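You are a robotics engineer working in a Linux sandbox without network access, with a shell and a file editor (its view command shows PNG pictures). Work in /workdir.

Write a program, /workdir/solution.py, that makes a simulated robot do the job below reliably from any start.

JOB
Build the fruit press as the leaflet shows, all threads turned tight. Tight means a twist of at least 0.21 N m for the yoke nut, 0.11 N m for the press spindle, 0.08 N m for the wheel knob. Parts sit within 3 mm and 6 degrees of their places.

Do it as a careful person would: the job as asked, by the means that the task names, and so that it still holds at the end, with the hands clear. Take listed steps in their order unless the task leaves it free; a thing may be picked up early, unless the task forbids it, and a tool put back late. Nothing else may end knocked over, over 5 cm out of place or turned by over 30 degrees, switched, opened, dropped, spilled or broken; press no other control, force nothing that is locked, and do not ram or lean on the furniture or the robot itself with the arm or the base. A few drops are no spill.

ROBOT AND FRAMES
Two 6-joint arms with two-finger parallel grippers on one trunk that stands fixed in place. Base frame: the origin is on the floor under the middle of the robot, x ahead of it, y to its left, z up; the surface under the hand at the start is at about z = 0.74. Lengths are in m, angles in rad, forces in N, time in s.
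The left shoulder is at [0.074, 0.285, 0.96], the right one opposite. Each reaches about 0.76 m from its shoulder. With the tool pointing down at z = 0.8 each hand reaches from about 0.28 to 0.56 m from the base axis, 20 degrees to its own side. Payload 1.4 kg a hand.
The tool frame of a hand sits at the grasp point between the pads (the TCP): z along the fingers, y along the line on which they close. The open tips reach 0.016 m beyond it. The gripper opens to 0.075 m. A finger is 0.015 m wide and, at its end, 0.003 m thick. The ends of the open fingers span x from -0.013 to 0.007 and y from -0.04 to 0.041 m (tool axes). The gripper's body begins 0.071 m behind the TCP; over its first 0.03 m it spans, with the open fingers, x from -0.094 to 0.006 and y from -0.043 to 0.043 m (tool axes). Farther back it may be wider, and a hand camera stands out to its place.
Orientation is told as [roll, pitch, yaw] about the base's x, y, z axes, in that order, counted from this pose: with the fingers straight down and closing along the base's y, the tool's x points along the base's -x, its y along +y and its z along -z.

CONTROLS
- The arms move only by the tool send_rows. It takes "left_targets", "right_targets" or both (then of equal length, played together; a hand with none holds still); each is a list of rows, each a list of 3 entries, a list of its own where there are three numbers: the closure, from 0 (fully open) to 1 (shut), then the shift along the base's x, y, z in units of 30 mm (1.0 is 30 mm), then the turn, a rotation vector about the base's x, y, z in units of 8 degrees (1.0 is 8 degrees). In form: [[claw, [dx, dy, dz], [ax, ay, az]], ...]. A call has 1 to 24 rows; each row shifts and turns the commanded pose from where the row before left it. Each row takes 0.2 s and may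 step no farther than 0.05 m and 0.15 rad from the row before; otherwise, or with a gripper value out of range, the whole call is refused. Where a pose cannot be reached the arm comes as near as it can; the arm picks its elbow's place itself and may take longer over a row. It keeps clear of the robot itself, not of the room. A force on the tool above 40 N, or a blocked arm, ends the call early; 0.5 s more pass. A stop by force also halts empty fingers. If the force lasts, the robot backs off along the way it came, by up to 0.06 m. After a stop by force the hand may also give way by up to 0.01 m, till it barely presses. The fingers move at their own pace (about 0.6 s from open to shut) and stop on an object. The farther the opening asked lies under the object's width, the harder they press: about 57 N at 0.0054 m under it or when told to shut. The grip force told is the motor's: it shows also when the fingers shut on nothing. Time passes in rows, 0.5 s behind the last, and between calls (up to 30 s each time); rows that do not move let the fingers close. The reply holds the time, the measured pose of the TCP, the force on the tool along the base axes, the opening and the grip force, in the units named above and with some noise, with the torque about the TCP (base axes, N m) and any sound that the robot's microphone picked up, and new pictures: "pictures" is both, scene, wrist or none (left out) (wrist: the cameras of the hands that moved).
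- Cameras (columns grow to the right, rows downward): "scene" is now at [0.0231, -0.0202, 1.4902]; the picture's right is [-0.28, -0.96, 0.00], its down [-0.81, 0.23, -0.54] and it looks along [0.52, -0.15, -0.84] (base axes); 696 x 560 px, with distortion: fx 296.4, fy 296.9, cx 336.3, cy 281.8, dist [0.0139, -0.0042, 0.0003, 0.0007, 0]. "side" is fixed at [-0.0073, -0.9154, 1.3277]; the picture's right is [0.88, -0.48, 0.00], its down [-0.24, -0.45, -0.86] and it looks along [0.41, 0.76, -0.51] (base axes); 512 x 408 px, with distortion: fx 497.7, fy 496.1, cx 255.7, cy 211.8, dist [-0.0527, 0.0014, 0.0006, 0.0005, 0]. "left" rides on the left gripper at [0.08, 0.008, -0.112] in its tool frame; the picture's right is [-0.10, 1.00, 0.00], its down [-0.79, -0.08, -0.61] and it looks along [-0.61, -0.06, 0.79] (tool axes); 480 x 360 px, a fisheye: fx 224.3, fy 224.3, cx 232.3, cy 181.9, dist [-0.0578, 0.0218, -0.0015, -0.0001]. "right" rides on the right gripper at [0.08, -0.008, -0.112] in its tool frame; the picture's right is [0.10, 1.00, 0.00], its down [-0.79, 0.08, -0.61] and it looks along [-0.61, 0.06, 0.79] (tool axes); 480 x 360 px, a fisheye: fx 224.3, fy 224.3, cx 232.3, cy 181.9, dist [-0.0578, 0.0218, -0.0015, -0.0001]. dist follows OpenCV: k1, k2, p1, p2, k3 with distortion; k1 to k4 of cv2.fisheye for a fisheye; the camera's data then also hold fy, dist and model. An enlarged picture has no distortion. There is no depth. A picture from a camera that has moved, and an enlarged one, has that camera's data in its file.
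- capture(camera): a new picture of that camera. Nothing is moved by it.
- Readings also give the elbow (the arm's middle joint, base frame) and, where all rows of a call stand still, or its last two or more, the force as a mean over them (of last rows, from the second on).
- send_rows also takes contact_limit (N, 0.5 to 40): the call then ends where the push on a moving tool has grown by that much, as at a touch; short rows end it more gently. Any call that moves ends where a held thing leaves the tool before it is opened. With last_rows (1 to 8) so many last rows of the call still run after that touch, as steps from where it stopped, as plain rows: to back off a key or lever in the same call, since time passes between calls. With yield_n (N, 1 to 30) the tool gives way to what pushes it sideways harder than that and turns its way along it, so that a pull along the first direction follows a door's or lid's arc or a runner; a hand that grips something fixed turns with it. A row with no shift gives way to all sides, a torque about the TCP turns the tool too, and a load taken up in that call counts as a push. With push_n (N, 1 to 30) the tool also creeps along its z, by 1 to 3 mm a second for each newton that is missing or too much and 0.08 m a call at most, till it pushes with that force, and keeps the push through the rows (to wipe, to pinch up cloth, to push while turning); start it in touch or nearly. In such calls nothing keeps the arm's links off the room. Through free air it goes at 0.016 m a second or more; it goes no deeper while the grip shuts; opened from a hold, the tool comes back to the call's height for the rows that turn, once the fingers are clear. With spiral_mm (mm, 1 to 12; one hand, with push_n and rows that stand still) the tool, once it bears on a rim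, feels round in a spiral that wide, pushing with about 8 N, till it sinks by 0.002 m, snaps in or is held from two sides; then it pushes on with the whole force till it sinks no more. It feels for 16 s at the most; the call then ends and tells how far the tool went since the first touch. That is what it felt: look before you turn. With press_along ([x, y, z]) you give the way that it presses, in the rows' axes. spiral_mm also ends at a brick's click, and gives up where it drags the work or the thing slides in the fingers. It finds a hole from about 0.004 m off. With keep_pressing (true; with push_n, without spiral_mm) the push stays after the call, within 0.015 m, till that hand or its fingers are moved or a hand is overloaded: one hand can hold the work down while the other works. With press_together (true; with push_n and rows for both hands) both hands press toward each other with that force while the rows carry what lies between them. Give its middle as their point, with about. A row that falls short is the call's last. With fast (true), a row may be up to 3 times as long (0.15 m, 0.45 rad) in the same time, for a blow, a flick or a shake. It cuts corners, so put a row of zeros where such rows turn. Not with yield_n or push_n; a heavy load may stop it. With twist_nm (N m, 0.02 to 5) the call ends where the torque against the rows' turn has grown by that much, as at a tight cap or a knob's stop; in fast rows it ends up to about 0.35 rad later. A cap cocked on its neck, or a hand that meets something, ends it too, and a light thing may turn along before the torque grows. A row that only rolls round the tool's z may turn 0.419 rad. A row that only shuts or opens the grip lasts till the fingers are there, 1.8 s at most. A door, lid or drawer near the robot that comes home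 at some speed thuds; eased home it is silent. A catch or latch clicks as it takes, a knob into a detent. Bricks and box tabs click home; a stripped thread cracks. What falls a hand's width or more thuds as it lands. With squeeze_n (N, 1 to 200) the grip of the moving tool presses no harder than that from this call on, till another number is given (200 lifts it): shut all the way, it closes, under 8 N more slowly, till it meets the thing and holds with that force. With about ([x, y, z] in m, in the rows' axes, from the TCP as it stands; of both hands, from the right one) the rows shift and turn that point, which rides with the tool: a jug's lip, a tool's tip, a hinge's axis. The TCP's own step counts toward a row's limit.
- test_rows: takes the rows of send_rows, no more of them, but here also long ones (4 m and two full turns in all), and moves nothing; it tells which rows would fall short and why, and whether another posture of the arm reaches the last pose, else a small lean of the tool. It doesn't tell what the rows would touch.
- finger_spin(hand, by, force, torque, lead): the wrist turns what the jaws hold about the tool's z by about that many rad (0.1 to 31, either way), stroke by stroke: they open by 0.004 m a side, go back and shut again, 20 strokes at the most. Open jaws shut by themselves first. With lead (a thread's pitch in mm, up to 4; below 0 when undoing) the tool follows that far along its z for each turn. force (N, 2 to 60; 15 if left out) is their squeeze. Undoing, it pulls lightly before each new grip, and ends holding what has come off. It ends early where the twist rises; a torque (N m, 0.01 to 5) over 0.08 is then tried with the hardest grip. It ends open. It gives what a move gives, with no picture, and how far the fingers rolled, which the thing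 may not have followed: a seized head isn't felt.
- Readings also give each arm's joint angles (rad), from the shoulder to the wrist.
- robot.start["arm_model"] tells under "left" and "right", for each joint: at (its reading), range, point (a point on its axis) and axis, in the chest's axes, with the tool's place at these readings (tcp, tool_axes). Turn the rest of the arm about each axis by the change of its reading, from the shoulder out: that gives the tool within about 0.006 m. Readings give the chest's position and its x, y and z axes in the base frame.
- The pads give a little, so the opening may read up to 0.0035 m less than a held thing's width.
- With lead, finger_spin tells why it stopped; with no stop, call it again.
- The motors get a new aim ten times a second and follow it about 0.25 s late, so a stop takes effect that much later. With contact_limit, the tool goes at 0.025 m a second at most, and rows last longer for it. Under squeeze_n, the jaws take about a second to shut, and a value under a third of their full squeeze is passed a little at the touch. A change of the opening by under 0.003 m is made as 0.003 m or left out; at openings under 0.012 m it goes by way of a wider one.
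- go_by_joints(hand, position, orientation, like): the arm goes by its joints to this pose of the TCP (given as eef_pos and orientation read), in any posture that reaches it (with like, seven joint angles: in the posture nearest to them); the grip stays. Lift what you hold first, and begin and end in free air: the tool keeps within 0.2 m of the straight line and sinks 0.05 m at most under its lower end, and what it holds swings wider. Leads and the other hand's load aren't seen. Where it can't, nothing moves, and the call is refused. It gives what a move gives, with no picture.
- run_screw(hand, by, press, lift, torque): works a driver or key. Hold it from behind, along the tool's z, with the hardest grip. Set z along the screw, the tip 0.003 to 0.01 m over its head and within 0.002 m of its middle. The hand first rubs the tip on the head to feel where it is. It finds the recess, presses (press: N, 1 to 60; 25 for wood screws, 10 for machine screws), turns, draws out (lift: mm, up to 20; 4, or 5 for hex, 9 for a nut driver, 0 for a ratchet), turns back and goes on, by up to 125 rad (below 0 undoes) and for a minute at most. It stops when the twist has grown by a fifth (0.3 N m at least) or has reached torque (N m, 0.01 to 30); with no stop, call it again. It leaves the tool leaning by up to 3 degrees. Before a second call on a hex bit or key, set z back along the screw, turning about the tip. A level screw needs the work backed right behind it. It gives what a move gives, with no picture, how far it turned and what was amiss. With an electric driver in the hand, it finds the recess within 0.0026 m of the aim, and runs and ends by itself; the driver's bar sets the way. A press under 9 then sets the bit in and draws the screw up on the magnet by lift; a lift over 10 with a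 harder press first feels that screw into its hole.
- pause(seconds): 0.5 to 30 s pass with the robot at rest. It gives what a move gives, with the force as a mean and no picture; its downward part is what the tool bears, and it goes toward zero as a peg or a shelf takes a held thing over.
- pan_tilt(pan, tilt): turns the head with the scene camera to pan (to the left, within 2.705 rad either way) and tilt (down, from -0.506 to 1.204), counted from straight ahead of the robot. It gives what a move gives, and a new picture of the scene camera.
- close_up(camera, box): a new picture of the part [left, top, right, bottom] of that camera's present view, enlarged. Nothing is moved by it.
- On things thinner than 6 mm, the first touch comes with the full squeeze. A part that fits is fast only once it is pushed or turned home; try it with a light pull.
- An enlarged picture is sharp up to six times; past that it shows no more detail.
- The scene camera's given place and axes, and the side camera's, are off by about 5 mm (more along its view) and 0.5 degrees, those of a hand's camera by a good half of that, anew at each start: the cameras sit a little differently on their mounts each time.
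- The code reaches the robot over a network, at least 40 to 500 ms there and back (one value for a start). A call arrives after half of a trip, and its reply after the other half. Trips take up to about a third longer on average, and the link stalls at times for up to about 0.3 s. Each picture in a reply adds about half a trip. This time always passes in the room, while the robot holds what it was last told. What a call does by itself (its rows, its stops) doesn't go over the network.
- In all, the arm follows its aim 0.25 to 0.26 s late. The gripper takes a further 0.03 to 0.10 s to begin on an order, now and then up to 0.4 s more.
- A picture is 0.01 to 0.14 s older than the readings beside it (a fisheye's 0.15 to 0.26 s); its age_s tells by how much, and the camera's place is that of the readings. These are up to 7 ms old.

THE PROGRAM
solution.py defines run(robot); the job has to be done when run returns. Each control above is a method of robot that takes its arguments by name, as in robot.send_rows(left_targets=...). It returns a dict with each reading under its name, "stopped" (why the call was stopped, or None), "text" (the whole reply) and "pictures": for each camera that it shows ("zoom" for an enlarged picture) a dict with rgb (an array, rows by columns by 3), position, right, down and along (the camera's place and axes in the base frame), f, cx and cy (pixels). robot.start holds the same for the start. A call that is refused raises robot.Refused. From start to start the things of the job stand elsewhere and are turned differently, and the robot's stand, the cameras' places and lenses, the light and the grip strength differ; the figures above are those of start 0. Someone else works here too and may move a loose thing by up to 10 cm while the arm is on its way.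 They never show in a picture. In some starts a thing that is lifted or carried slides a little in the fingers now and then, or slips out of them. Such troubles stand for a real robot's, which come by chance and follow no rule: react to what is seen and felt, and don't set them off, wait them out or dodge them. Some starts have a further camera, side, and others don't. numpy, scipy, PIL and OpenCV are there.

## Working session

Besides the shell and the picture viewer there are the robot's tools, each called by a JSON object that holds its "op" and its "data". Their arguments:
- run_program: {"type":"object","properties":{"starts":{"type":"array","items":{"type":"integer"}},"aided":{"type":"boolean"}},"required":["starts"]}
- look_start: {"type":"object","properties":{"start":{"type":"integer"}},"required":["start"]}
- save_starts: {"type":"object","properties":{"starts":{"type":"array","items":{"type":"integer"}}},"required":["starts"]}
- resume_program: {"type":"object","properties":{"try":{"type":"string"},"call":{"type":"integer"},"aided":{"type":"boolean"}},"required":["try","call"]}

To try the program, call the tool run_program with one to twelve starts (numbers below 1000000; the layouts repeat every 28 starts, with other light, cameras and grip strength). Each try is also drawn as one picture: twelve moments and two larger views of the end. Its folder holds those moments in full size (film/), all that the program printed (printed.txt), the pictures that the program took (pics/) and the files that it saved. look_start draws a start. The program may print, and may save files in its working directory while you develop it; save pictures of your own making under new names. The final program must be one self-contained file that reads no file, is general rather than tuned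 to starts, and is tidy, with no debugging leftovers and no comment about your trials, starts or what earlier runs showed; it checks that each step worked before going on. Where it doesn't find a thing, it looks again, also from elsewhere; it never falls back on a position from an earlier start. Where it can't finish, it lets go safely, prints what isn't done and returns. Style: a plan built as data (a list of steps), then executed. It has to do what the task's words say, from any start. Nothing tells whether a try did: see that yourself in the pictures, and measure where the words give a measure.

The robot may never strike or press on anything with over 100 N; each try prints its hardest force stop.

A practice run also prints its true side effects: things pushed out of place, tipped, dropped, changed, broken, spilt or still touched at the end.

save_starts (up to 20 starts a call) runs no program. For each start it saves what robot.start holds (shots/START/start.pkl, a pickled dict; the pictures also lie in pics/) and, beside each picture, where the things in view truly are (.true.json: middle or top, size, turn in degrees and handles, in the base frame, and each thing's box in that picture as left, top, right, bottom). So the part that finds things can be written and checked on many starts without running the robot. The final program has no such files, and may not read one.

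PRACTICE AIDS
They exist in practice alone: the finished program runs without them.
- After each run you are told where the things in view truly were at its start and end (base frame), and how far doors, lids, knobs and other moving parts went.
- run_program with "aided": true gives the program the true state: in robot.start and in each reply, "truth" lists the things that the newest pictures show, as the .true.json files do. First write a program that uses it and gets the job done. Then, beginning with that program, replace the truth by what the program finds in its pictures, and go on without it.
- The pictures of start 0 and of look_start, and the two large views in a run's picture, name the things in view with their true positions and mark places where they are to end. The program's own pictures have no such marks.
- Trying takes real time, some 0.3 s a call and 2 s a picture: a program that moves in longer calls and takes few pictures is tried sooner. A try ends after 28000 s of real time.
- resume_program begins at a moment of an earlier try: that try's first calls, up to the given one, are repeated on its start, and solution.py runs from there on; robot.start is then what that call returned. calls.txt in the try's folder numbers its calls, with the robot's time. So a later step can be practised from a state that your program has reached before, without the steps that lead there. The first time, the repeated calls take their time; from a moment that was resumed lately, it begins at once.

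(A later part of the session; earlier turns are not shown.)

```bash
cd /workdir; cat src/i_planner.py
```

```text
# ---------------------------------------------------------------- planning moves

@dataclass
class Thread:
    torque: float               # N m that count as tight
    travel: float               # from where it starts to where it is tight
    pitch: float


@dataclass(eq=False)
class Place:
    """Where a thing is to go."""
    support: Thing              # None for the table
    local: np.ndarray           # the pose there
    gates: tuple = ()           # where the thing enters something on its way down: height over the place, and play
    thread: Thread = None

    @property
    def pose(self):
        return self.support.pose @ self.local if self.support else self.local

    @property
    def slack(self):
        play = min([play for _, play in self.gates], default=0) / MM
        if self.thread:
            return doubt((0.4, 0.4, 2), (0.7, 0.7, 2))
        return doubt((play, play, 0.4), (1.5, 1.5, 2)) if self.support else ON_TABLE

    @property
    def entry(self):
        """Where the thing is set down; a threaded one goes on from there by turning."""
        return raised(self.pose, self.thread.travel if self.thread else 0)


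@dataclass
class Grasp:
    arm: Arm
    pose: np.ndarray            # of the hand
    turn: float                 # of the pinch about the thing's z, a multiple of its fold
    width: float                # of the thing between the pads
    gap: float                  # beside it, for each finger on its way in and out
    cost: float
    firm: bool                  # or a makeshift

    @property
    def opening(self):
        return self.width + 2 * self.gap


@dataclass
class Move:
    take: Grasp
    give: Grasp
    place: Place
    cost: float

    @property
    def fold(self):
        """How the thing will be turned in its place."""
        return at(R=rz(self.give.turn - self.take.turn))


def cheapest(options):
    return min(filter(None, options), key=lambda option: option.cost, default=None)


def turned_about(T, centre, angle):
    """The pose T, turned about the upright through the centre."""
    return pose(centre, rz(angle)) @ pose(-centre) @ T


class Planner:
    TILTS = np.arange(-70, 71, 10) * DEG                    # of the hand on a thing, about the closing line
    GAPS = ((10 * MM, 0.0), (6 * MM, 0.4), (3.5 * MM, 1.5))     # and their costs
    TRAVEL_HEIGHTS = (0.11, 0.05)                           # of an empty hand, and of a load
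    LEAST_ROOM, SPARE_HEIGHT, HANDOVER_COST = 0.03, 0.016, 3.0
    TUCKED = np.array([-0.15, 1.2, 1.45, 0.0])              # the joints between azimuth and roll

    def __init__(self, world, arms):
        self.world, self.arms = world, arms
        self.whim, self.chance = 0.0, np.random.default_rng(0)      # after a mishap, whim makes it try another way

    @staticmethod
    def arm_clear(arm, joints, terrain):
        elbow, knuckle, wrist = chain(arm.hand, joints)[1][2:5]
        return terrain.clear(np.vstack([np.linspace(elbow, knuckle, 7)[2:], wrist]), 45)

    def hand_fits(self, arm, T, opening, terrain):
        tips, rest = hand_clouds(opening)
        return (terrain.clear(apply(T, tips), 2, 0.5) and terrain.clear(apply(T, rest), 4, 2)
                and self.arm_clear(arm, arm.joints_for(T), terrain))

    @staticmethod
    def rise(points, terrain, margin=8):
        """How far the points have to be lifted to be clear of everything."""
        return max(0.0, margin * MM - terrain.above(points, margin).min())

    def headroom(self, arm, T, cloud, terrain):
        """How high over T the hand is well clear of everything, as far as it reaches."""
        heights = np.linspace(0, self.rise(apply(T, cloud), terrain, 15), 24)
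        room = joint_room(arm.joints_for(np.array([raised(T, height) for height in heights])))
        return heights[np.argmax(np.r_[room[1:], -1] < 0.02)]

    @staticmethod
    def holding(arm, T, grasp):
        """The pose of the hand at which the thing in it is at T; a round thing may be turned any way."""
        hand = T @ inv(arm.hold)
        return hand if arm.held.kind.looks else turned_about(hand, T[:3, 3], yaw_of(grasp.pose @ inv(hand)))

    def sweep(self, arm, T, centre, way, limit=3.3):
        """How far the hand can turn from T about the upright through the centre, that way round."""
        angles = np.arange(0.1, limit, 0.1)
        room = joint_room(arm.joints_for(np.array([turned_about(T, centre, way * angle) for angle in angles])))
        return 0.1 * np.argmax(np.r_[room, -1] < self.LEAST_ROOM)

    def grasps(self, kind, T, terrain, rise, threaded=False, only=None):
        """For each arm and way to hold a thing at T, the best grasp from which the hand can rise that far."""
        styles = list(itertools.product(kind.pinches + kind.makeshifts, (0, np.pi) if kind.looks else (0,), self.TILTS))
        firm = len(styles) * len(kind.pinches) // len(kind.pinches + kind.makeshifts)
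        holds = np.array([frame @ at(R=rz(flip) @ ry(-tilt)) @ pose(-PAD) for (frame, _), flip, tilt in styles])
        poses = T @ np.array(around(kind.folds, at()))[:, None] @ holds
        lean = np.arccos(np.clip(poses[..., 2, 2], -1, 1))
        found = {}
        for arm in self.arms:
            joints = arm.joints_for(poses)
            room, spare = (np.minimum(joint_room(joints), joint_room(arm.joints_for(pose(UP * height) @ poses)))
                           for height in (rise, rise + self.SPARE_HEIGHT))
            costs = (lean / (25 * DEG)) ** 2 + 0.1 * joints[..., 5] ** 2 * (not threaded)
            costs += sum(0.15 / (free.clip(0, 0.5) + 0.05) for free in (room, spare))
            costs += self.whim * self.chance.random(costs.shape)
            for fold, style in sorted(zip(*np.nonzero((room > self.LEAST_ROOM) & (lean < 62 * DEG))), key=costs.item):
                hand, cost, width = poses[fold, style], costs[fold, style], styles[style][0][1]
                best = found.get((arm, style))
                if (best and best.cost <= cost) or (only is not None and (arm, style) not in only):
                    continue
                cost += (style >= firm) * (1 + 0.01 * (style - firm))
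                if threaded:
                    stroke = self.sweep(arm, hand, T[:3, 3], -1)
                    cost += 3.3 - stroke if stroke >= 1.2 else np.inf
                for gap, more in self.GAPS:
                    if cost + more < (best.cost if best else np.inf) and self.hand_fits(arm, hand, width + 2 * gap, terrain):
                        found[arm, style] = Grasp(arm, hand, 2 * np.pi * fold / kind.folds, width, gap, cost + more, style < firm)
                        break
        return found

    def grasps_at(self, thing, T, without, threaded=False, only=None):
        """The grasps on a thing at T, given the terrain without it."""
        shape = thing.kind.shape
        rise = self.rise(apply(T, shape.skin), without)
        return self.grasps(thing.kind, T, Terrain(without.heights, [(shape, T)]), rise, threaded, only)

    def turning_grasp(self, thing):
        grasp = cheapest(self.grasps_at(thing, thing.pose, self.world.terrain([thing]), True).values())
        if not grasp:
            raise Failed(f'no hand gets at the {thing.name}')
        return grasp

    @staticmethod
    def pair(takes, gives, place):
        return cheapest(Move(take, gives[key], place, take.cost + gives[key].cost)
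                        for key, take in takes.items() if key in gives)

    def stops(self, thing, without, spacing=0.045):
        """Free places where a thing can stand for a while."""
        shape = thing.kind.shape
        spots = ground_grid(spacing)
        spots = spots[self.world.room_around(spots) > 0.05]
        turns = np.arange(4) * np.pi / 4 if thing.kind.folds == 2 else [0]
        places = [Place(None, flat(x, y, turn)) for x, y, _ in spots for turn in turns]
        places = [place for place in places if without.clear(apply(place.pose, shape.skin), 18, -1)
                  and self.world.room_around(apply(place.pose, shape.skin)).min() > 0.025]
        homes = [home for home in self.world.homes(thing) if without.clear(apply(home.pose, shape.skin * 0.8), 0, -3)]
        return homes + places

    def choose_end(self, stave):
        """Of a stave that lies, either end may become the top: takes the one that is easier to get at."""
        def cost(T):
            takes = self.grasps_at(stave, T, without).values()
            return min([take.cost + (tilt_of(inv(T) @ take.pose) / (25 * DEG)) ** 2 for take in takes], default=np.inf)
        without = self.world.terrain([stave])
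        stave.local = min(stave.local, stave.local @ at(z=STAVE_LENGTH, R=ry(np.pi)), key=cost)

    def move(self, thing, places):
        """The next move that brings a thing to one of the places: straight, or to a stop where it is taken anew."""
        if thing.kind is STAVE and not thing.support:
            self.choose_end(thing)
        without = self.world.terrain([thing])
        takes = self.grasps_at(thing, thing.pose, without)
        gives = {place: {key: grasp for key, grasp in self.grasps_at(thing, place.entry, without, bool(place.thread)).items()
                         if grasp.firm} for place in places}
        ends = [grasp for grasps in gives.values() for grasp in grasps.values()]
        if not takes or not ends:
            raise Failed(f'no hand gets at the {thing.name}' if ends else f'no hand gets the {thing.name} to its place')
        best = cheapest(self.pair(takes, gives[place], place) for place in places)
        easiest = cheapest(takes.values()), cheapest(ends)
        if not best or best.cost > sum(grasp.cost for grasp in easiest) + self.HANDOVER_COST + 1.5:
            stops = self.stops(thing, without)

            def handy_for(grasps):
                return sorted(stops, key=lambda stop: (stop.support is None) * 0.1 + max(
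                    abs(norm(stop.pose[:2, 3] - SHOULDER[grasp.arm.hand][:2]) - 0.36) for grasp in grasps))
            for count, stop in enumerate(handy_for(easiest)[:16] + handy_for(easiest[:1])[:50]):
                if best and count >= 16:
                    break
                there = self.grasps_at(thing, stop.pose, without)
                first = self.pair(takes, there, stop)
                second = cheapest(self.pair(there, gives[place], place) for place in places)
                if first and second:
                    first.cost += second.cost + self.HANDOVER_COST + 3 * (thing.kind.topples and stop.support is None)
                    best = cheapest([best, first])
        if not best:
            raise Failed(f'there is no way to bring the {thing.name} to its place')
        return best

    def move_aside(self, thing, keep_free, goal):
        """A move that takes a thing off the ground that these shapes cover, to where it is handy for the goal."""
        without = self.world.terrain([thing])
        takes = self.grasps_at(thing, thing.pose, without)
        shoulder = min(SHOULDER.values(), key=lambda shoulder: norm(shoulder - goal))
        stops = sorted(self.stops(thing, Terrain(without.heights, keep_free), 0.025),
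                       key=lambda stop: abs(norm(stop.pose[:2, 3] - shoulder[:2]) - 0.33)
                       + 0.3 * norm(stop.pose[:3, 3] - thing.pose[:3, 3]))
        after = Terrain(without.heights, keep_free[-1:])
        for stop in stops:
            move = self.pair(takes, self.grasps_at(thing, stop.pose, after, only=takes), stop)
            if move and move.cost < cheapest(takes.values()).cost + 4:
                return move
        raise Failed(f'there is no room for the {thing.name}')

    def site(self):
        """Where to pull the base so that the hands reach over it, and what lies in the way."""
        world = self.world
        start, outline = world.base.pose, apply(world.base.pose, BASE.shape.cloud(8 * MM)) * [1, 1, 0] + UP * TABLE_Z
        near_rack = min(HANDS, key=lambda hand: norm(SHOULDER[hand] - world.rack.middle))
        loose = [thing for thing in world.located([world.base, world.rack, world.holder])]
        fixed = world.terrain([world.base, *loose], walls=False)
        skins = {thing: apply(thing.pose, thing.kind.shape.skin[::3]) * [1, 1, 0] + UP * TABLE_Z for thing in loose}
        footprint = Terrain(0 * world.floor, [(BASE.shape, start)])

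        def reach_cost(point):
            away = {hand: norm(point[:2] - SHOULDER[hand][:2]) for hand in HANDS}
            return 40 * max(0, min(away.values()) - 0.385) + 15 * max(0, away[near_rack] - 0.41)
        best = (reach_cost(start[:3, 3]) - 0.4, start, [])
        for angle in yaw_of(start) + np.r_[30:151:5, 210:331:5] * DEG:
            in_way = set()
            for shift in np.outer(np.arange(0.01, 0.3, 0.01), heading(angle)):
                if world.room_around(start[:3, 3] + shift) < 0.07 or not fixed.clear(outline + shift, 15, -1):
                    break
                in_way |= {thing for thing in loose if not footprint.clear(skins[thing] - shift, 15, -1)}
                cost = reach_cost(start[:3, 3] + shift) + 2 * norm(shift) + sum(
                    0.1 + 10 * thing.kind.shape.radius for thing in in_way)
                if cost < best[0]:
                    best = (cost, shifted(start, shift), [thing for thing in loose if thing in in_way])
        return best[1:]

    def pull(self, goal):
        """A grasp on the base's rim, on the side toward the goal."""
        base, terrain = self.world.base, self.world.terrain()
        shift = goal[:3, 3] - base.pose[:3, 3]
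        options = []
        for pinch_place in itertools.product(BASE.pinches, around(2, at())):
            (frame, width), side = pinch_place
            askew = abs(wrap(bearing(apply(base.pose @ side, frame[:3, 3]) - base.pose[:3, 3]) - bearing(shift)))
            if askew < 16 * DEG:
                rim = Kind('rim', BASE.shape, (), 1, 1, ((side @ frame, width),))
                ends = self.grasps(rim, goal, self.world.terrain([base], [(BASE.shape, goal)]), 0.03)
                move = self.pair(self.grasps(rim, base.pose, terrain, 0.03), ends, None)
                options += [(move.cost + 10 * askew, move.take)] if move else []
        if not options:
            raise Failed('no hand gets at the rim of the press base')
        return min(options, key=lambda option: option[0])[1]

    def outlook(self, arm, point, side=0.0):
        """A pose well over everything from which the hand's camera looks at the point, turned about that far aside."""
        terrain, cloud = self.world.terrain(), np.vstack(hand_clouds(WIDEST))
        turns = sorted(np.arange(-180, 180, 20) * DEG, key=lambda turn: abs(turn - side))
        for turn, height, tilt in itertools.product(turns, (0.22, 0.17, 0.26), (0, 20 * DEG, -20 * DEG)):
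            R = rz(bearing(point - SHOULDER[arm.hand]) + turn) @ ry(-tilt)
            ray = R @ arm.mount[:3, 2]
            T = pose(point + ray * height / ray[2], R)
            joints = arm.joints_for(T)
            if (joint_room(joints) > 0.1 and terrain.clear(apply(T, cloud), 45 if arm.calibration.looks < 2 else 20)
                    and self.arm_clear(arm, joints, terrain)):
                return T
        return None

    def route(self, arm, T, opening=None):
        """Joint angles that lead to T: straight up, across above everything, and straight down."""
        terrain, begin = self.world.terrain(), arm.calibration.pose_at(arm.target)
        cloud = arm.cloud(opening)
        if joint_room(arm.joints_for(T)) < -0.03:
            raise Failed(f'the {arm.hand} arm does not reach that far')
        far = norm(T[:2, 3] - begin[:2, 3]) > 0.05

        def upward(end, cloud, margin, spare):
            points = apply(end, cloud)
            needed = self.rise(points, terrain, margin)
            wanted = max(needed + spare, far * (TABLE_Z + self.TRAVEL_HEIGHTS[bool(arm.held)] - points[:, 2].min()))
            reached = arm.calibration.pose_at(arm.line_up(end, wanted, 2 * MM)[-1])[2, 3] - end[2, 3]
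            return arm.line_up(end, max(reached - 0.1 * MM, 0), 0.02) if reached >= needed - 2 * MM else None

        def across(corners, margin):
            path = []
            for a, b in zip(corners, corners[1:]):
                ends = [forward(arm.hand, joints) for joints in (a, (a + b) / 2, b)]
                steps = [twist_of(inv(A) @ B) for A, B in zip(ends, ends[1:])]
                count = int(sum(max(norm(step[:3]) / 0.042, norm(step[3:]) / 0.13) for step in steps)) + 1
                fine = np.linspace(a, b, 3 * count + 1)[1:]
                if not all(terrain.clear(apply(arm.calibration.pose_at(joints), cloud), margin, margin - 2)
                           and self.arm_clear(arm, joints, terrain) for joints in fine):
                    return None
                path += list(fine[2::3])
            return path

        for margin, spare in itertools.product((15, 8, 3), (0.0, 0.05, 0.11, 0.2)):
            up, down = upward(begin, arm.cloud(), margin, spare), upward(T, cloud, margin, spare)
            for share in (0, 0.2, 0.4, 0.7, 1) if up and down else ():
                corners = [end + share * (np.r_[end[0], self.TUCKED, end[5]] - end) for end in (up[-1], down[-1])]
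                path = across([up[-1], *(corners if share else ()), down[-1]], margin)
                if path:
                    return up[1:], path + down[::-1] * (len(down) > 1)
        raise Failed(f'the {arm.hand} arm finds no clear way')
```

```bash
cd /workdir; cat src/j_job.py
```

```text
# ---------------------------------------------------------------- doing the steps

class Missing(Failed):
    """A thing is not where it was thought to be."""

    def __init__(self, thing):
        super().__init__(f'the {thing.name} is not where it was')
        self.thing = thing


class Job:
    PARKED = {'left': np.array([-0.35, -0.3, 0.97, 1.37, 0, 0]), 'right': np.array([0, -0.3, 0.97, 1.37, 0, 0])}
    HOLD_DOUBTS = (doubt((1.5, 0.5, 0.3), (1, 2, 1)), doubt((4, 0.7, 4), (2, 8, 2)))      # as taken; after a slide
    HOVER, PRESS, TORQUE_MARGIN, MOST_MISHAPS = 5 * MM, 3 * MM, 1.5, 6
    PROBES = [(0, 0), (0, 0)] + [radius * heading(2.4 * k)[:2] for k, radius in enumerate(np.sqrt(np.linspace(0.5, 6, 22)))]

    def __init__(self, robot):
        self.world, self.arms = World(), [Arm(robot, hand) for hand in HANDS]
        self.head, self.planner = Head(robot, self.world), Planner(self.world, self.arms)
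        self.base_near = False

    # ---- getting about

    def travel(self, arm, T, opening=None):
        for other in self.arms:
            if other is not arm:
                self.park(other)
        up, onward = self.planner.route(arm, T, opening)
        if up:
            arm.follow(up)
        if opening:
            arm.set_opening(opening)
        arm.arrive(onward[:-1], T)

    def park(self, arm):
        if not arm.parked:
            up, onward = self.planner.route(arm, arm.calibration.pose_at(self.PARKED[arm.hand]))
            if up:
                arm.follow(up)
            arm.follow(onward, exact=False)
            arm.parked = True

    # ---- looking

    def look(self, arm, wanted=(), points=None, half=100):
        """Takes a picture with the hand's camera and learns from it where the hand, its load and the things are."""
        view = arm.picture(points, half)
        camera = arm.calibration.freedom(arm.motors, arm.sides)
        view.pose, view.screens = arm.pose @ arm.mount, arm.screens()
        if arm.held:
            self.find_load(arm, view)
            view.screens.append(Item(arm.held.kind.shape, arm.pose @ arm.hold, rides=True))
        fit = self.world.fit(view, camera, wanted)
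        if fit:
            mine = fit.columns[camera]
            arm.calibration.learn(arm.sides, camera, fit.amounts[mine], fit.covariance[mine, mine])
            moved, view.pose = arm.pose @ arm.mount @ inv(view.pose), arm.pose @ arm.mount
            for item in view.screens:
                item.pose = moved @ item.pose
        return view

    def find_load(self, arm, view):
        """Measures how the thing in the hand lies there."""
        if arm.emptied:
            raise Blocked(f'the {arm.held.name} has slipped out of the {arm.hand} hand')
        for doubts, hold in zip(self.HOLD_DOUBTS, (arm.first_hold, arm.hold)):
            item = Item(arm.held.kind.shape, arm.pose @ hold, (Freedom(arm.pose @ pose(PAD), np.diag(doubts)),))
            fit = Fit(view, [item], None, view.screens).search()
            if item.fits and np.abs(fit.amounts).max() < 3:
                arm.hold = inv(arm.pose) @ fit.pose_of(item)
                arm.first_hold = arm.first_hold if doubts is self.HOLD_DOUBTS[0] else arm.hold
                return

    def sight(self, arm, thing, points):
        """A look that has to show the thing, or something that rests on it."""
        def shows(points, share):
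            for link in thing.stack:
                link.loosen(share)
            view = self.look(arm, thing.stack, points)
            if thing.doubt[5] > 20 * DEG:
                self.world.find_turn(thing, view)
            return any(other.shown for other in self.world.things if thing in other.stack)
        if not (shows(points, 0.4) or shows(points, 1.5) or (shows(None, 3) and shows(points, 0.4))):
            raise Missing(thing)

    def calibrate(self, arm):
        """Looks at the things on the arm's side from a few places, which shows the errors of its joints."""
        if arm.calibration.looks >= 2:
            return
        near = sorted(self.world.located(), key=lambda thing: norm(thing.middle - SHOULDER[arm.hand]))
        middle = np.mean([thing.middle for thing in near[:4]] + [self.world.base.middle] * 3, 0)
        for side in (0, 0.9, -0.9, 0.4, -0.4):
            T = self.planner.outlook(arm, middle, side)
            if T is not None and arm.calibration.looks < 3:
                self.travel(arm, T, 0.07)
                if not arm.mount_known:
                    arm.find_fingers()
                self.look(arm)
        if arm.calibration.looks < 2:
            raise Failed(f'the {arm.hand} camera does not show the parts')

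    def prepare(self):
        for arm in self.arms:
            arm.find_fingers()
            arm.follow(np.linspace(arm.joints, self.PARKED[arm.hand], 14)[1:], exact=False)
            arm.parked = True
        self.head.survey()
        self.search()
        if not self.world.base.located:
            raise Failed('the press base cannot be found')

    def search(self, views=()):
        """Looks with the hands' cameras for what is missing: from all sides where it got lost, and then around."""
        world, views = self.world, list(views)
        traces = [thing.trace for thing in world.missing() if thing.trace is not None]
        middles = traces or [thing.middle for thing in world.located()]
        grid = sorted((point for point in ground_grid(0.15) if point[0] > 0.15
                       and any(norm(point[:2] - middle[:2]) < 0.25 for middle in middles)),
                      key=lambda point: min([norm(point - trace) for trace in traces], default=point[0]))
        for side, point in [(side, None) for side in (0, 1.2, -1.2, 0.6) if traces] + [(0, point) for point in grid]:
            if not world.missing():
                return
            if point is None:
                point = np.r_[np.mean([thing.trace for thing in world.missing() if thing.trace is not None] or traces, 0)[:2],
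                              TABLE_Z + 0.02]
            side += self.planner.whim * self.planner.chance.uniform(-0.3, 0.3)
            arm = next((arm for arm in sorted(self.arms, key=lambda arm: norm(point - SHOULDER[arm.hand]))
                        if self.planner.outlook(arm, point, side) is not None), None)
            if arm:
                with contextlib.suppress(Failed):
                    self.calibrate(arm)
                    self.travel(arm, self.planner.outlook(arm, point, side), 0.07)
                    self.look(arm)
                    views.append(self.look(arm, (), point[None], 135))
                    world.find_missing(views[:1] + views[1:][-3:])

    def find_again(self, suspect=None):
        """Checks the loose things and the one that a hand has missed, and looks for all that are not where they were.

        One that shows nowhere else is taken to be in its place still, unless it may have fallen over."""
        for arm in self.arms:
            self.park(arm)
        view, gone = self.head.check(suspect.stack if suspect else ())
        gone |= {suspect} if suspect and suspect.slack is FALLEN else set()
        before = [(thing, thing.support, thing.local, thing.middle) for thing in gone]
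        for thing, _, _, middle in before:
            thing.lose(middle)
        self.world.find_missing([view])
        self.search([view])
        for thing, support, local, _ in before:
            if thing.local is None and thing.slack is not FALLEN and not (support is self.world.rack and thing.absent):
                thing.support, thing.local = support, local

    # ---- taking and putting

    def reach_for(self, thing, grasp):
        """Shuts the fingers on a thing; gives its pose in the hand, or None where it lies too unlike what was planned."""
        arm, hold = grasp.arm, inv(grasp.pose) @ thing.pose
        self.calibrate(arm)

        def over(height):
            return raised(thing.pose @ inv(hold), height)
        terrain = self.world.terrain()
        low = self.planner.rise(apply(over(0), hand_clouds(grasp.opening)[0]), terrain, 15) - 5 * MM
        high = max(low, self.planner.headroom(arm, over(0), arm.cloud(grasp.opening), terrain))
        self.travel(arm, over(high), grasp.opening)
        self.look(arm)
        for _ in range(3):
            self.sight(arm, thing, np.vstack([apply(thing.pose, thing.kind.shape.skin[::5]), arm.pose[:3, 3]]))
            change = twist_of(inv(grasp.pose) @ over(0))
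            if norm(change[:3]) > 15 * MM or norm(change[3:]) > 7 * DEG:
                return None
            miss = arm.miss(over(low))
            arm.settle(over(low), 0.3 * grasp.gap)
            if miss < 2 * grasp.gap:
                break
        arm.follow(arm.straight(over(0), 8 * MM), still=1)
        if arm.miss(over(0)) > 4 * MM:
            raise Blocked(f'the fingers do not get around the {thing.name}')
        arm.resume(1.0)
        aside = apply(inv(arm.pose) @ over(0), PAD) - PAD
        arm.jaws(0)
        if not -4.5 * MM < arm.opening - grasp.width < 2.5 * MM:
            arm.jaws(grasp.opening)
            raise Missing(thing)
        return shifted(hold, aside * [1, 0, 1])

    def put(self, thing, move):
        """Sets the thing in the hand down in its place, feeling it through each gate on the way, and lets go."""
        arm, grasp, place, shape = move.give.arm, move.give, move.place, thing.kind.shape
        rise = self.planner.rise(apply(place.entry, shape.skin), self.world.terrain())
        gates = [(gate, play) for gate, play in place.gates if gate < rise] or [(0, 5 * MM)]
        deepest = max(7 * MM, 0.14 * norm(shape.skin[:, :2], axis=1).max())

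        def over(height, aside=(0, 0)):
            return self.planner.holding(arm, shifted(place.entry @ move.fold, np.r_[aside, height]), grasp)

        def height():
            return (arm.pose @ arm.hold)[2, 3] - place.entry[2, 3]

        def look(height):
            points = apply(place.entry @ move.fold, shape.skin[::5])
            points = np.vstack([points + UP * height, points, apply(arm.pose @ arm.hold, shape.skin[::5])])
            points = np.vstack([points[points[:, 2] < points[:, 2].min() + height + 0.03], arm.pose[:3, 3]])
            if place.support:
                self.sight(arm, place.support.stack[0], points)
            else:
                self.look(arm, (), points)

        def enter(gate, play):
            depth = min(deepest, gate + self.PRESS)
            for attempt, probe in enumerate(self.PROBES):
                aside = np.array(probe) * min(play, 1.2 * MM)
                if attempt % 3 == 0 and (play < 3 * MM or attempt):
                    arm.settle(over(gate + self.HOVER), 2 * MM)
                    look(gate + self.HOVER)
                arm.come_down(over(gate - depth, aside), depth + 9 * MM)
                if gate < 2 * MM or height() < gate - min(depth - 3.5 * MM, gate / 2):
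                    return aside
            raise Failed(f'the {thing.name} does not go in')

        top = gates[0][0] + self.HOVER
        high = max(top, self.planner.headroom(arm, over(0), arm.cloud(), self.world.terrain()))
        self.travel(arm, over(high))
        for _ in range(4):
            look(height())
            aside = [enter(gate, play) for gate, play in gates][-1]
            for press in (self.PRESS, 3 * self.PRESS):
                if height() > MM or press == self.PRESS:
                    arm.follow(arm.straight(over(-press, aside), 4 * MM), still=1)
            if height() < 2.5 * MM:
                break
            arm.lift(top + self.HOVER + 3 * self.PRESS, 5 * MM)
        else:
            raise Failed(f'the {thing.name} does not go all the way down')
        T = turned_about(place.entry @ move.fold, place.entry[:3, 3], yaw_of(arm.pose @ arm.hold @ inv(place.entry @ move.fold))
                         ) if place.thread else place.pose @ move.fold
        thing.put(T, place.support, place.slack)
        if thing.kind is SPINDLE and not grasp.firm:
            thing.forget_turn()
        hold, arm.held = arm.hold, None
        if place.thread:
            self.tighten(thing, place, grasp, T @ inv(hold))
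        else:
            self.let_go(thing, grasp)

    def tighten(self, thing, place, grasp, start):
        try:
            self.screw(thing, place, grasp, start)
        finally:
            self.let_go(thing, grasp)

    def screw(self, thing, place, grasp, start):
        """Turns a thing down its thread till it is tight. The hand holds it at start, and turns back between strokes."""
        arm, thread, axis, first = grasp.arm, place.thread, place.pose[:3, 3], thing.pose
        sweep, travel, flat = self.planner.sweep(arm, start, axis, -1), first[2, 3] - axis[2], np.pi / 3
        angle = behind = 0.0        # how far the hand is turned, and how much farther the thing is

        def sunk(angle):
            return np.clip((angle + behind - np.pi) / (2 * np.pi) * thread.pitch, 0, max(travel, 0))

        def hand_at(angle, lift=0.0):
            return raised(turned_about(start, axis, -angle), lift - sunk(angle))

        def arc(to, step, lift):
            angles = np.linspace(angle, to, int(abs(to - angle) / step) + 2)[1:]
            return list(arm.joints_for(np.array([hand_at(between, lift) for between in angles])))

        snug = False
        while behind < (travel / thread.pitch + 4) * 2 * np.pi:
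            before, free = angle, behind > 0 and travel - sunk(sweep) > thread.pitch + MM
            path = arc(min(sweep, angle + 0.5), 0.05, 0) if snug else arc(
                sweep, 0.41 if free else 0.145, -self.PRESS * (behind < 2 * np.pi))
            try:
                arm.follow(path, exact=False, jaws=0, fast=bool(free), twist_nm=self.TORQUE_MARGIN * thread.torque)
                stopped = False
            except Blocked:
                stopped = True
            angle = wrap(yaw_of(start @ inv(arm.pose)) - np.pi / 2) + np.pi / 2
            thing.put(raised(turned_about(first, axis, -angle - behind), -sunk(angle)), place.support, place.slack)
            if arm.opening < grasp.width - 5 * MM:
                raise Blocked(f'the fingers have lost the {thing.name}')
            if snug and stopped and angle - before < 0.3:
                thing.tight = True
                thing.forget_turn()
                return
            snug, back = stopped, flat * ((angle + 0.15) // flat)
            if back > 0 and angle > sweep - 0.5:
                start = raised(start, grasp.pose[2, 3] - start[2, 3])
                path = arc(angle - back, 0.41, 6 * MM)
                angle, behind = angle - back, behind + back
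                arm.follow([*path[:-1], *arm.descent(hand_at(angle), 6 * MM)], exact=False, jaws=grasp.opening, fast=True, still=1)
                arm.settle(hand_at(angle), 3 * MM)
        raise Failed(f'the {thing.name} does not get tight')

    def let_go(self, thing, grasp):
        """Opens the hand, lifts it off the thing and looks at that."""
        arm = grasp.arm
        arm.resume(1.0)
        arm.jaws(grasp.opening)
        arm.lift(self.planner.rise(apply(arm.pose, hand_clouds(arm.opening)[0]), self.world.terrain(), 15))
        self.sight(arm, thing, apply(thing.pose, thing.kind.shape.skin[::5]))

    def carry(self, thing, move):
        """Makes a move. Where the thing cannot be put in its place, it goes back to where it came from."""
        arm, width = move.take.arm, move.take.width
        hold = self.reach_for(thing, move.take)
        if hold is None:
            return
        origin = next((home for home in self.world.homes(thing) if self.sits(thing, home)), Place(thing.support, thing.local))
        arm.held, arm.held_width, arm.hold, arm.first_hold, thing.local = thing, width, hold, hold, None
        thing.bound, thing.tight = move.place, False
        try:
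            self.put(thing, move)
        except Failed:
            if arm.held and not arm.emptied and tilt_of(origin.pose) < 5 * DEG:
                self.put(thing, Move(move.take, move.take, origin, 0))
            raise

    def go_on_screwing(self, thing, place):
        grasp = self.planner.turning_grasp(thing)
        hold = self.reach_for(thing, grasp)
        if hold is not None:
            self.tighten(thing, place, grasp, thing.pose @ inv(hold))

    # ---- the base

    def bring_base_near(self):
        """One move toward having the base where the hands reach over it."""
        base = self.world.base
        goal, in_way = self.planner.site()
        if in_way:
            way = [(BASE.shape, blend(base.pose, goal, share)) for share in np.linspace(0, 1, 7)]
            self.carry(in_way[0], self.planner.move_aside(in_way[0], way, goal[:3, 3]))
        elif not np.allclose(goal, base.pose):
            self.pull(self.planner.pull(goal), goal[:3, 3] - base.pose[:3, 3])
        else:
            self.base_near = True

    def pull(self, grasp, shift):
        """Drags the base by its rim, with a pull that grows till it follows."""
        arm, base = grasp.arm, self.world.base
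        if self.reach_for(base, grasp) is None:
            return
        start, before, way, force, done = arm.pose, base.pose, shift / norm(shift), 4.0, 0.0
        for _ in range(40):
            aim = min(done + 0.015, norm(shift))
            joints = arm.joints_for(shifted(start, way * aim))
            try:
                arm.follow([joints], lead=jacobian(arm.hand, joints)[:3].T @ (way * force + UP * 6) / arm.STIFFNESS, still=1)
            except Blocked:
                break
            done = (arm.pose[:3, 3] - start[:3, 3]) @ way
            force += (aim - done - 2 * MM) * 130
            if done > norm(shift) - 5 * MM or force > 25:
                break
        done = (arm.pose[:3, 3] - start[:3, 3]) @ way
        arm.follow([arm.joints_for(shifted(start, way * done))], still=1)
        base.put(shifted(before, (arm.pose[:3, 3] - start[:3, 3]) * [1, 1, 0]), None, ON_TABLE)
        base.loosen(2)
        self.let_go(base, grasp)

    # ---- the steps

    def sits(self, thing, place):
        if not thing.located or thing.support is not place.support:
            return False
        off = inv(place.local) @ thing.local
        askew = abs(wrap(yaw_of(off), 2 * np.pi / thing.kind.folds)) if thing.kind.looks and not place.thread else 0
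        return norm(off[:3, 3]) < 2.8 * MM and max(tilt_of(off), askew) < 5.5 * DEG

    @staticmethod
    def on_thread(thing, place):
        if not (place.thread and thing.support is place.support):
            return False
        off = inv(place.local) @ thing.local
        return norm(off[:2, 3]) < 4 * MM and off[2, 3] < place.thread.travel + 2 * MM

    def left(self, step):
        """The things of a step that are not yet as it wants them."""
        if not step.places:
            return [] if self.base_near else step.things
        return [thing for thing in step.things
                if not any(self.sits(thing, place) and (thing.tight or not place.thread) for place in step.places)]

    def advance(self, thing, step):
        """Makes the next move that brings a thing on."""
        if not thing.located:
            raise Missing(thing)
        free = [place for place in step.places if not any(
            self.sits(other, place) or self.on_thread(other, place) for other in step.things if other is not thing)]
        started = [place for place in free if self.on_thread(thing, place)]
        if not step.places:
            self.bring_base_near()
        elif started:
            self.go_on_screwing(thing, started[0])
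        else:
            self.carry(thing, self.planner.move(thing, free))

    def empty_hands(self):
        """Lowers what a hand still holds onto whatever is under it, and lets go."""
        for arm in self.arms:
            if arm.held:
                thing, terrain = arm.held, self.world.terrain()
                if not arm.emptied:
                    with contextlib.suppress(Failed):
                        drop = terrain.above(apply(arm.pose, arm.cloud()), 1).min()
                        arm.follow(arm.straight(raised(arm.pose, -max(drop, 0)), 8 * MM), still=1)
                thing.lose(apply(arm.pose @ arm.hold, thing.kind.shape.centre))
                arm.held = None
                arm.jaws(arm.held_width + 8 * MM)
                arm.lift(0.04)

    def recover(self, mishap):
        """Gets the hands empty and finds out where the things are that the mishap has put in doubt."""
        self.empty_hands()
        if isinstance(mishap, Missing) and mishap.thing.located:
            self.find_again(mishap.thing)
        elif isinstance(mishap, Missing) or any(thing.trace is not None for thing in self.world.missing()):
            self.find_again()

    def do(self, step):
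        """Does a step, and goes on till it has seen it done. A thing that gives trouble waits for the others."""
        order = sorted(step.things, key=lambda thing: norm(thing.middle - self.world.base.middle) if thing.located else 1)
        mishaps, mishap, thing = dict.fromkeys(order, 0), None, order[0]
        for _ in range(14 + 6 * len(order)):
            try:
                if mishap:
                    self.recover(mishap)
                mishap, left = None, self.left(step)
                if not left:
                    return
                thing = min(left, key=lambda thing: (mishaps[thing] + self.world.buried(thing), order.index(thing)))
                self.planner.whim = min(0.7 * mishaps[thing], 2.5)
                self.advance(thing, step)
            except Failed as trouble:
                mishap = trouble
                mishaps[thing] += 1
                if mishaps[thing] > self.MOST_MISHAPS:
                    raise
        raise Failed(f'too many attempts to {step.text}')

    def retire(self):
        """Gets the hands empty and clear."""
        for action in (self.empty_hands, *(lambda arm=arm: self.park(arm) for arm in self.arms)):
            with contextlib.suppress(Failed, self.head.robot.Refused):
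                action()
```

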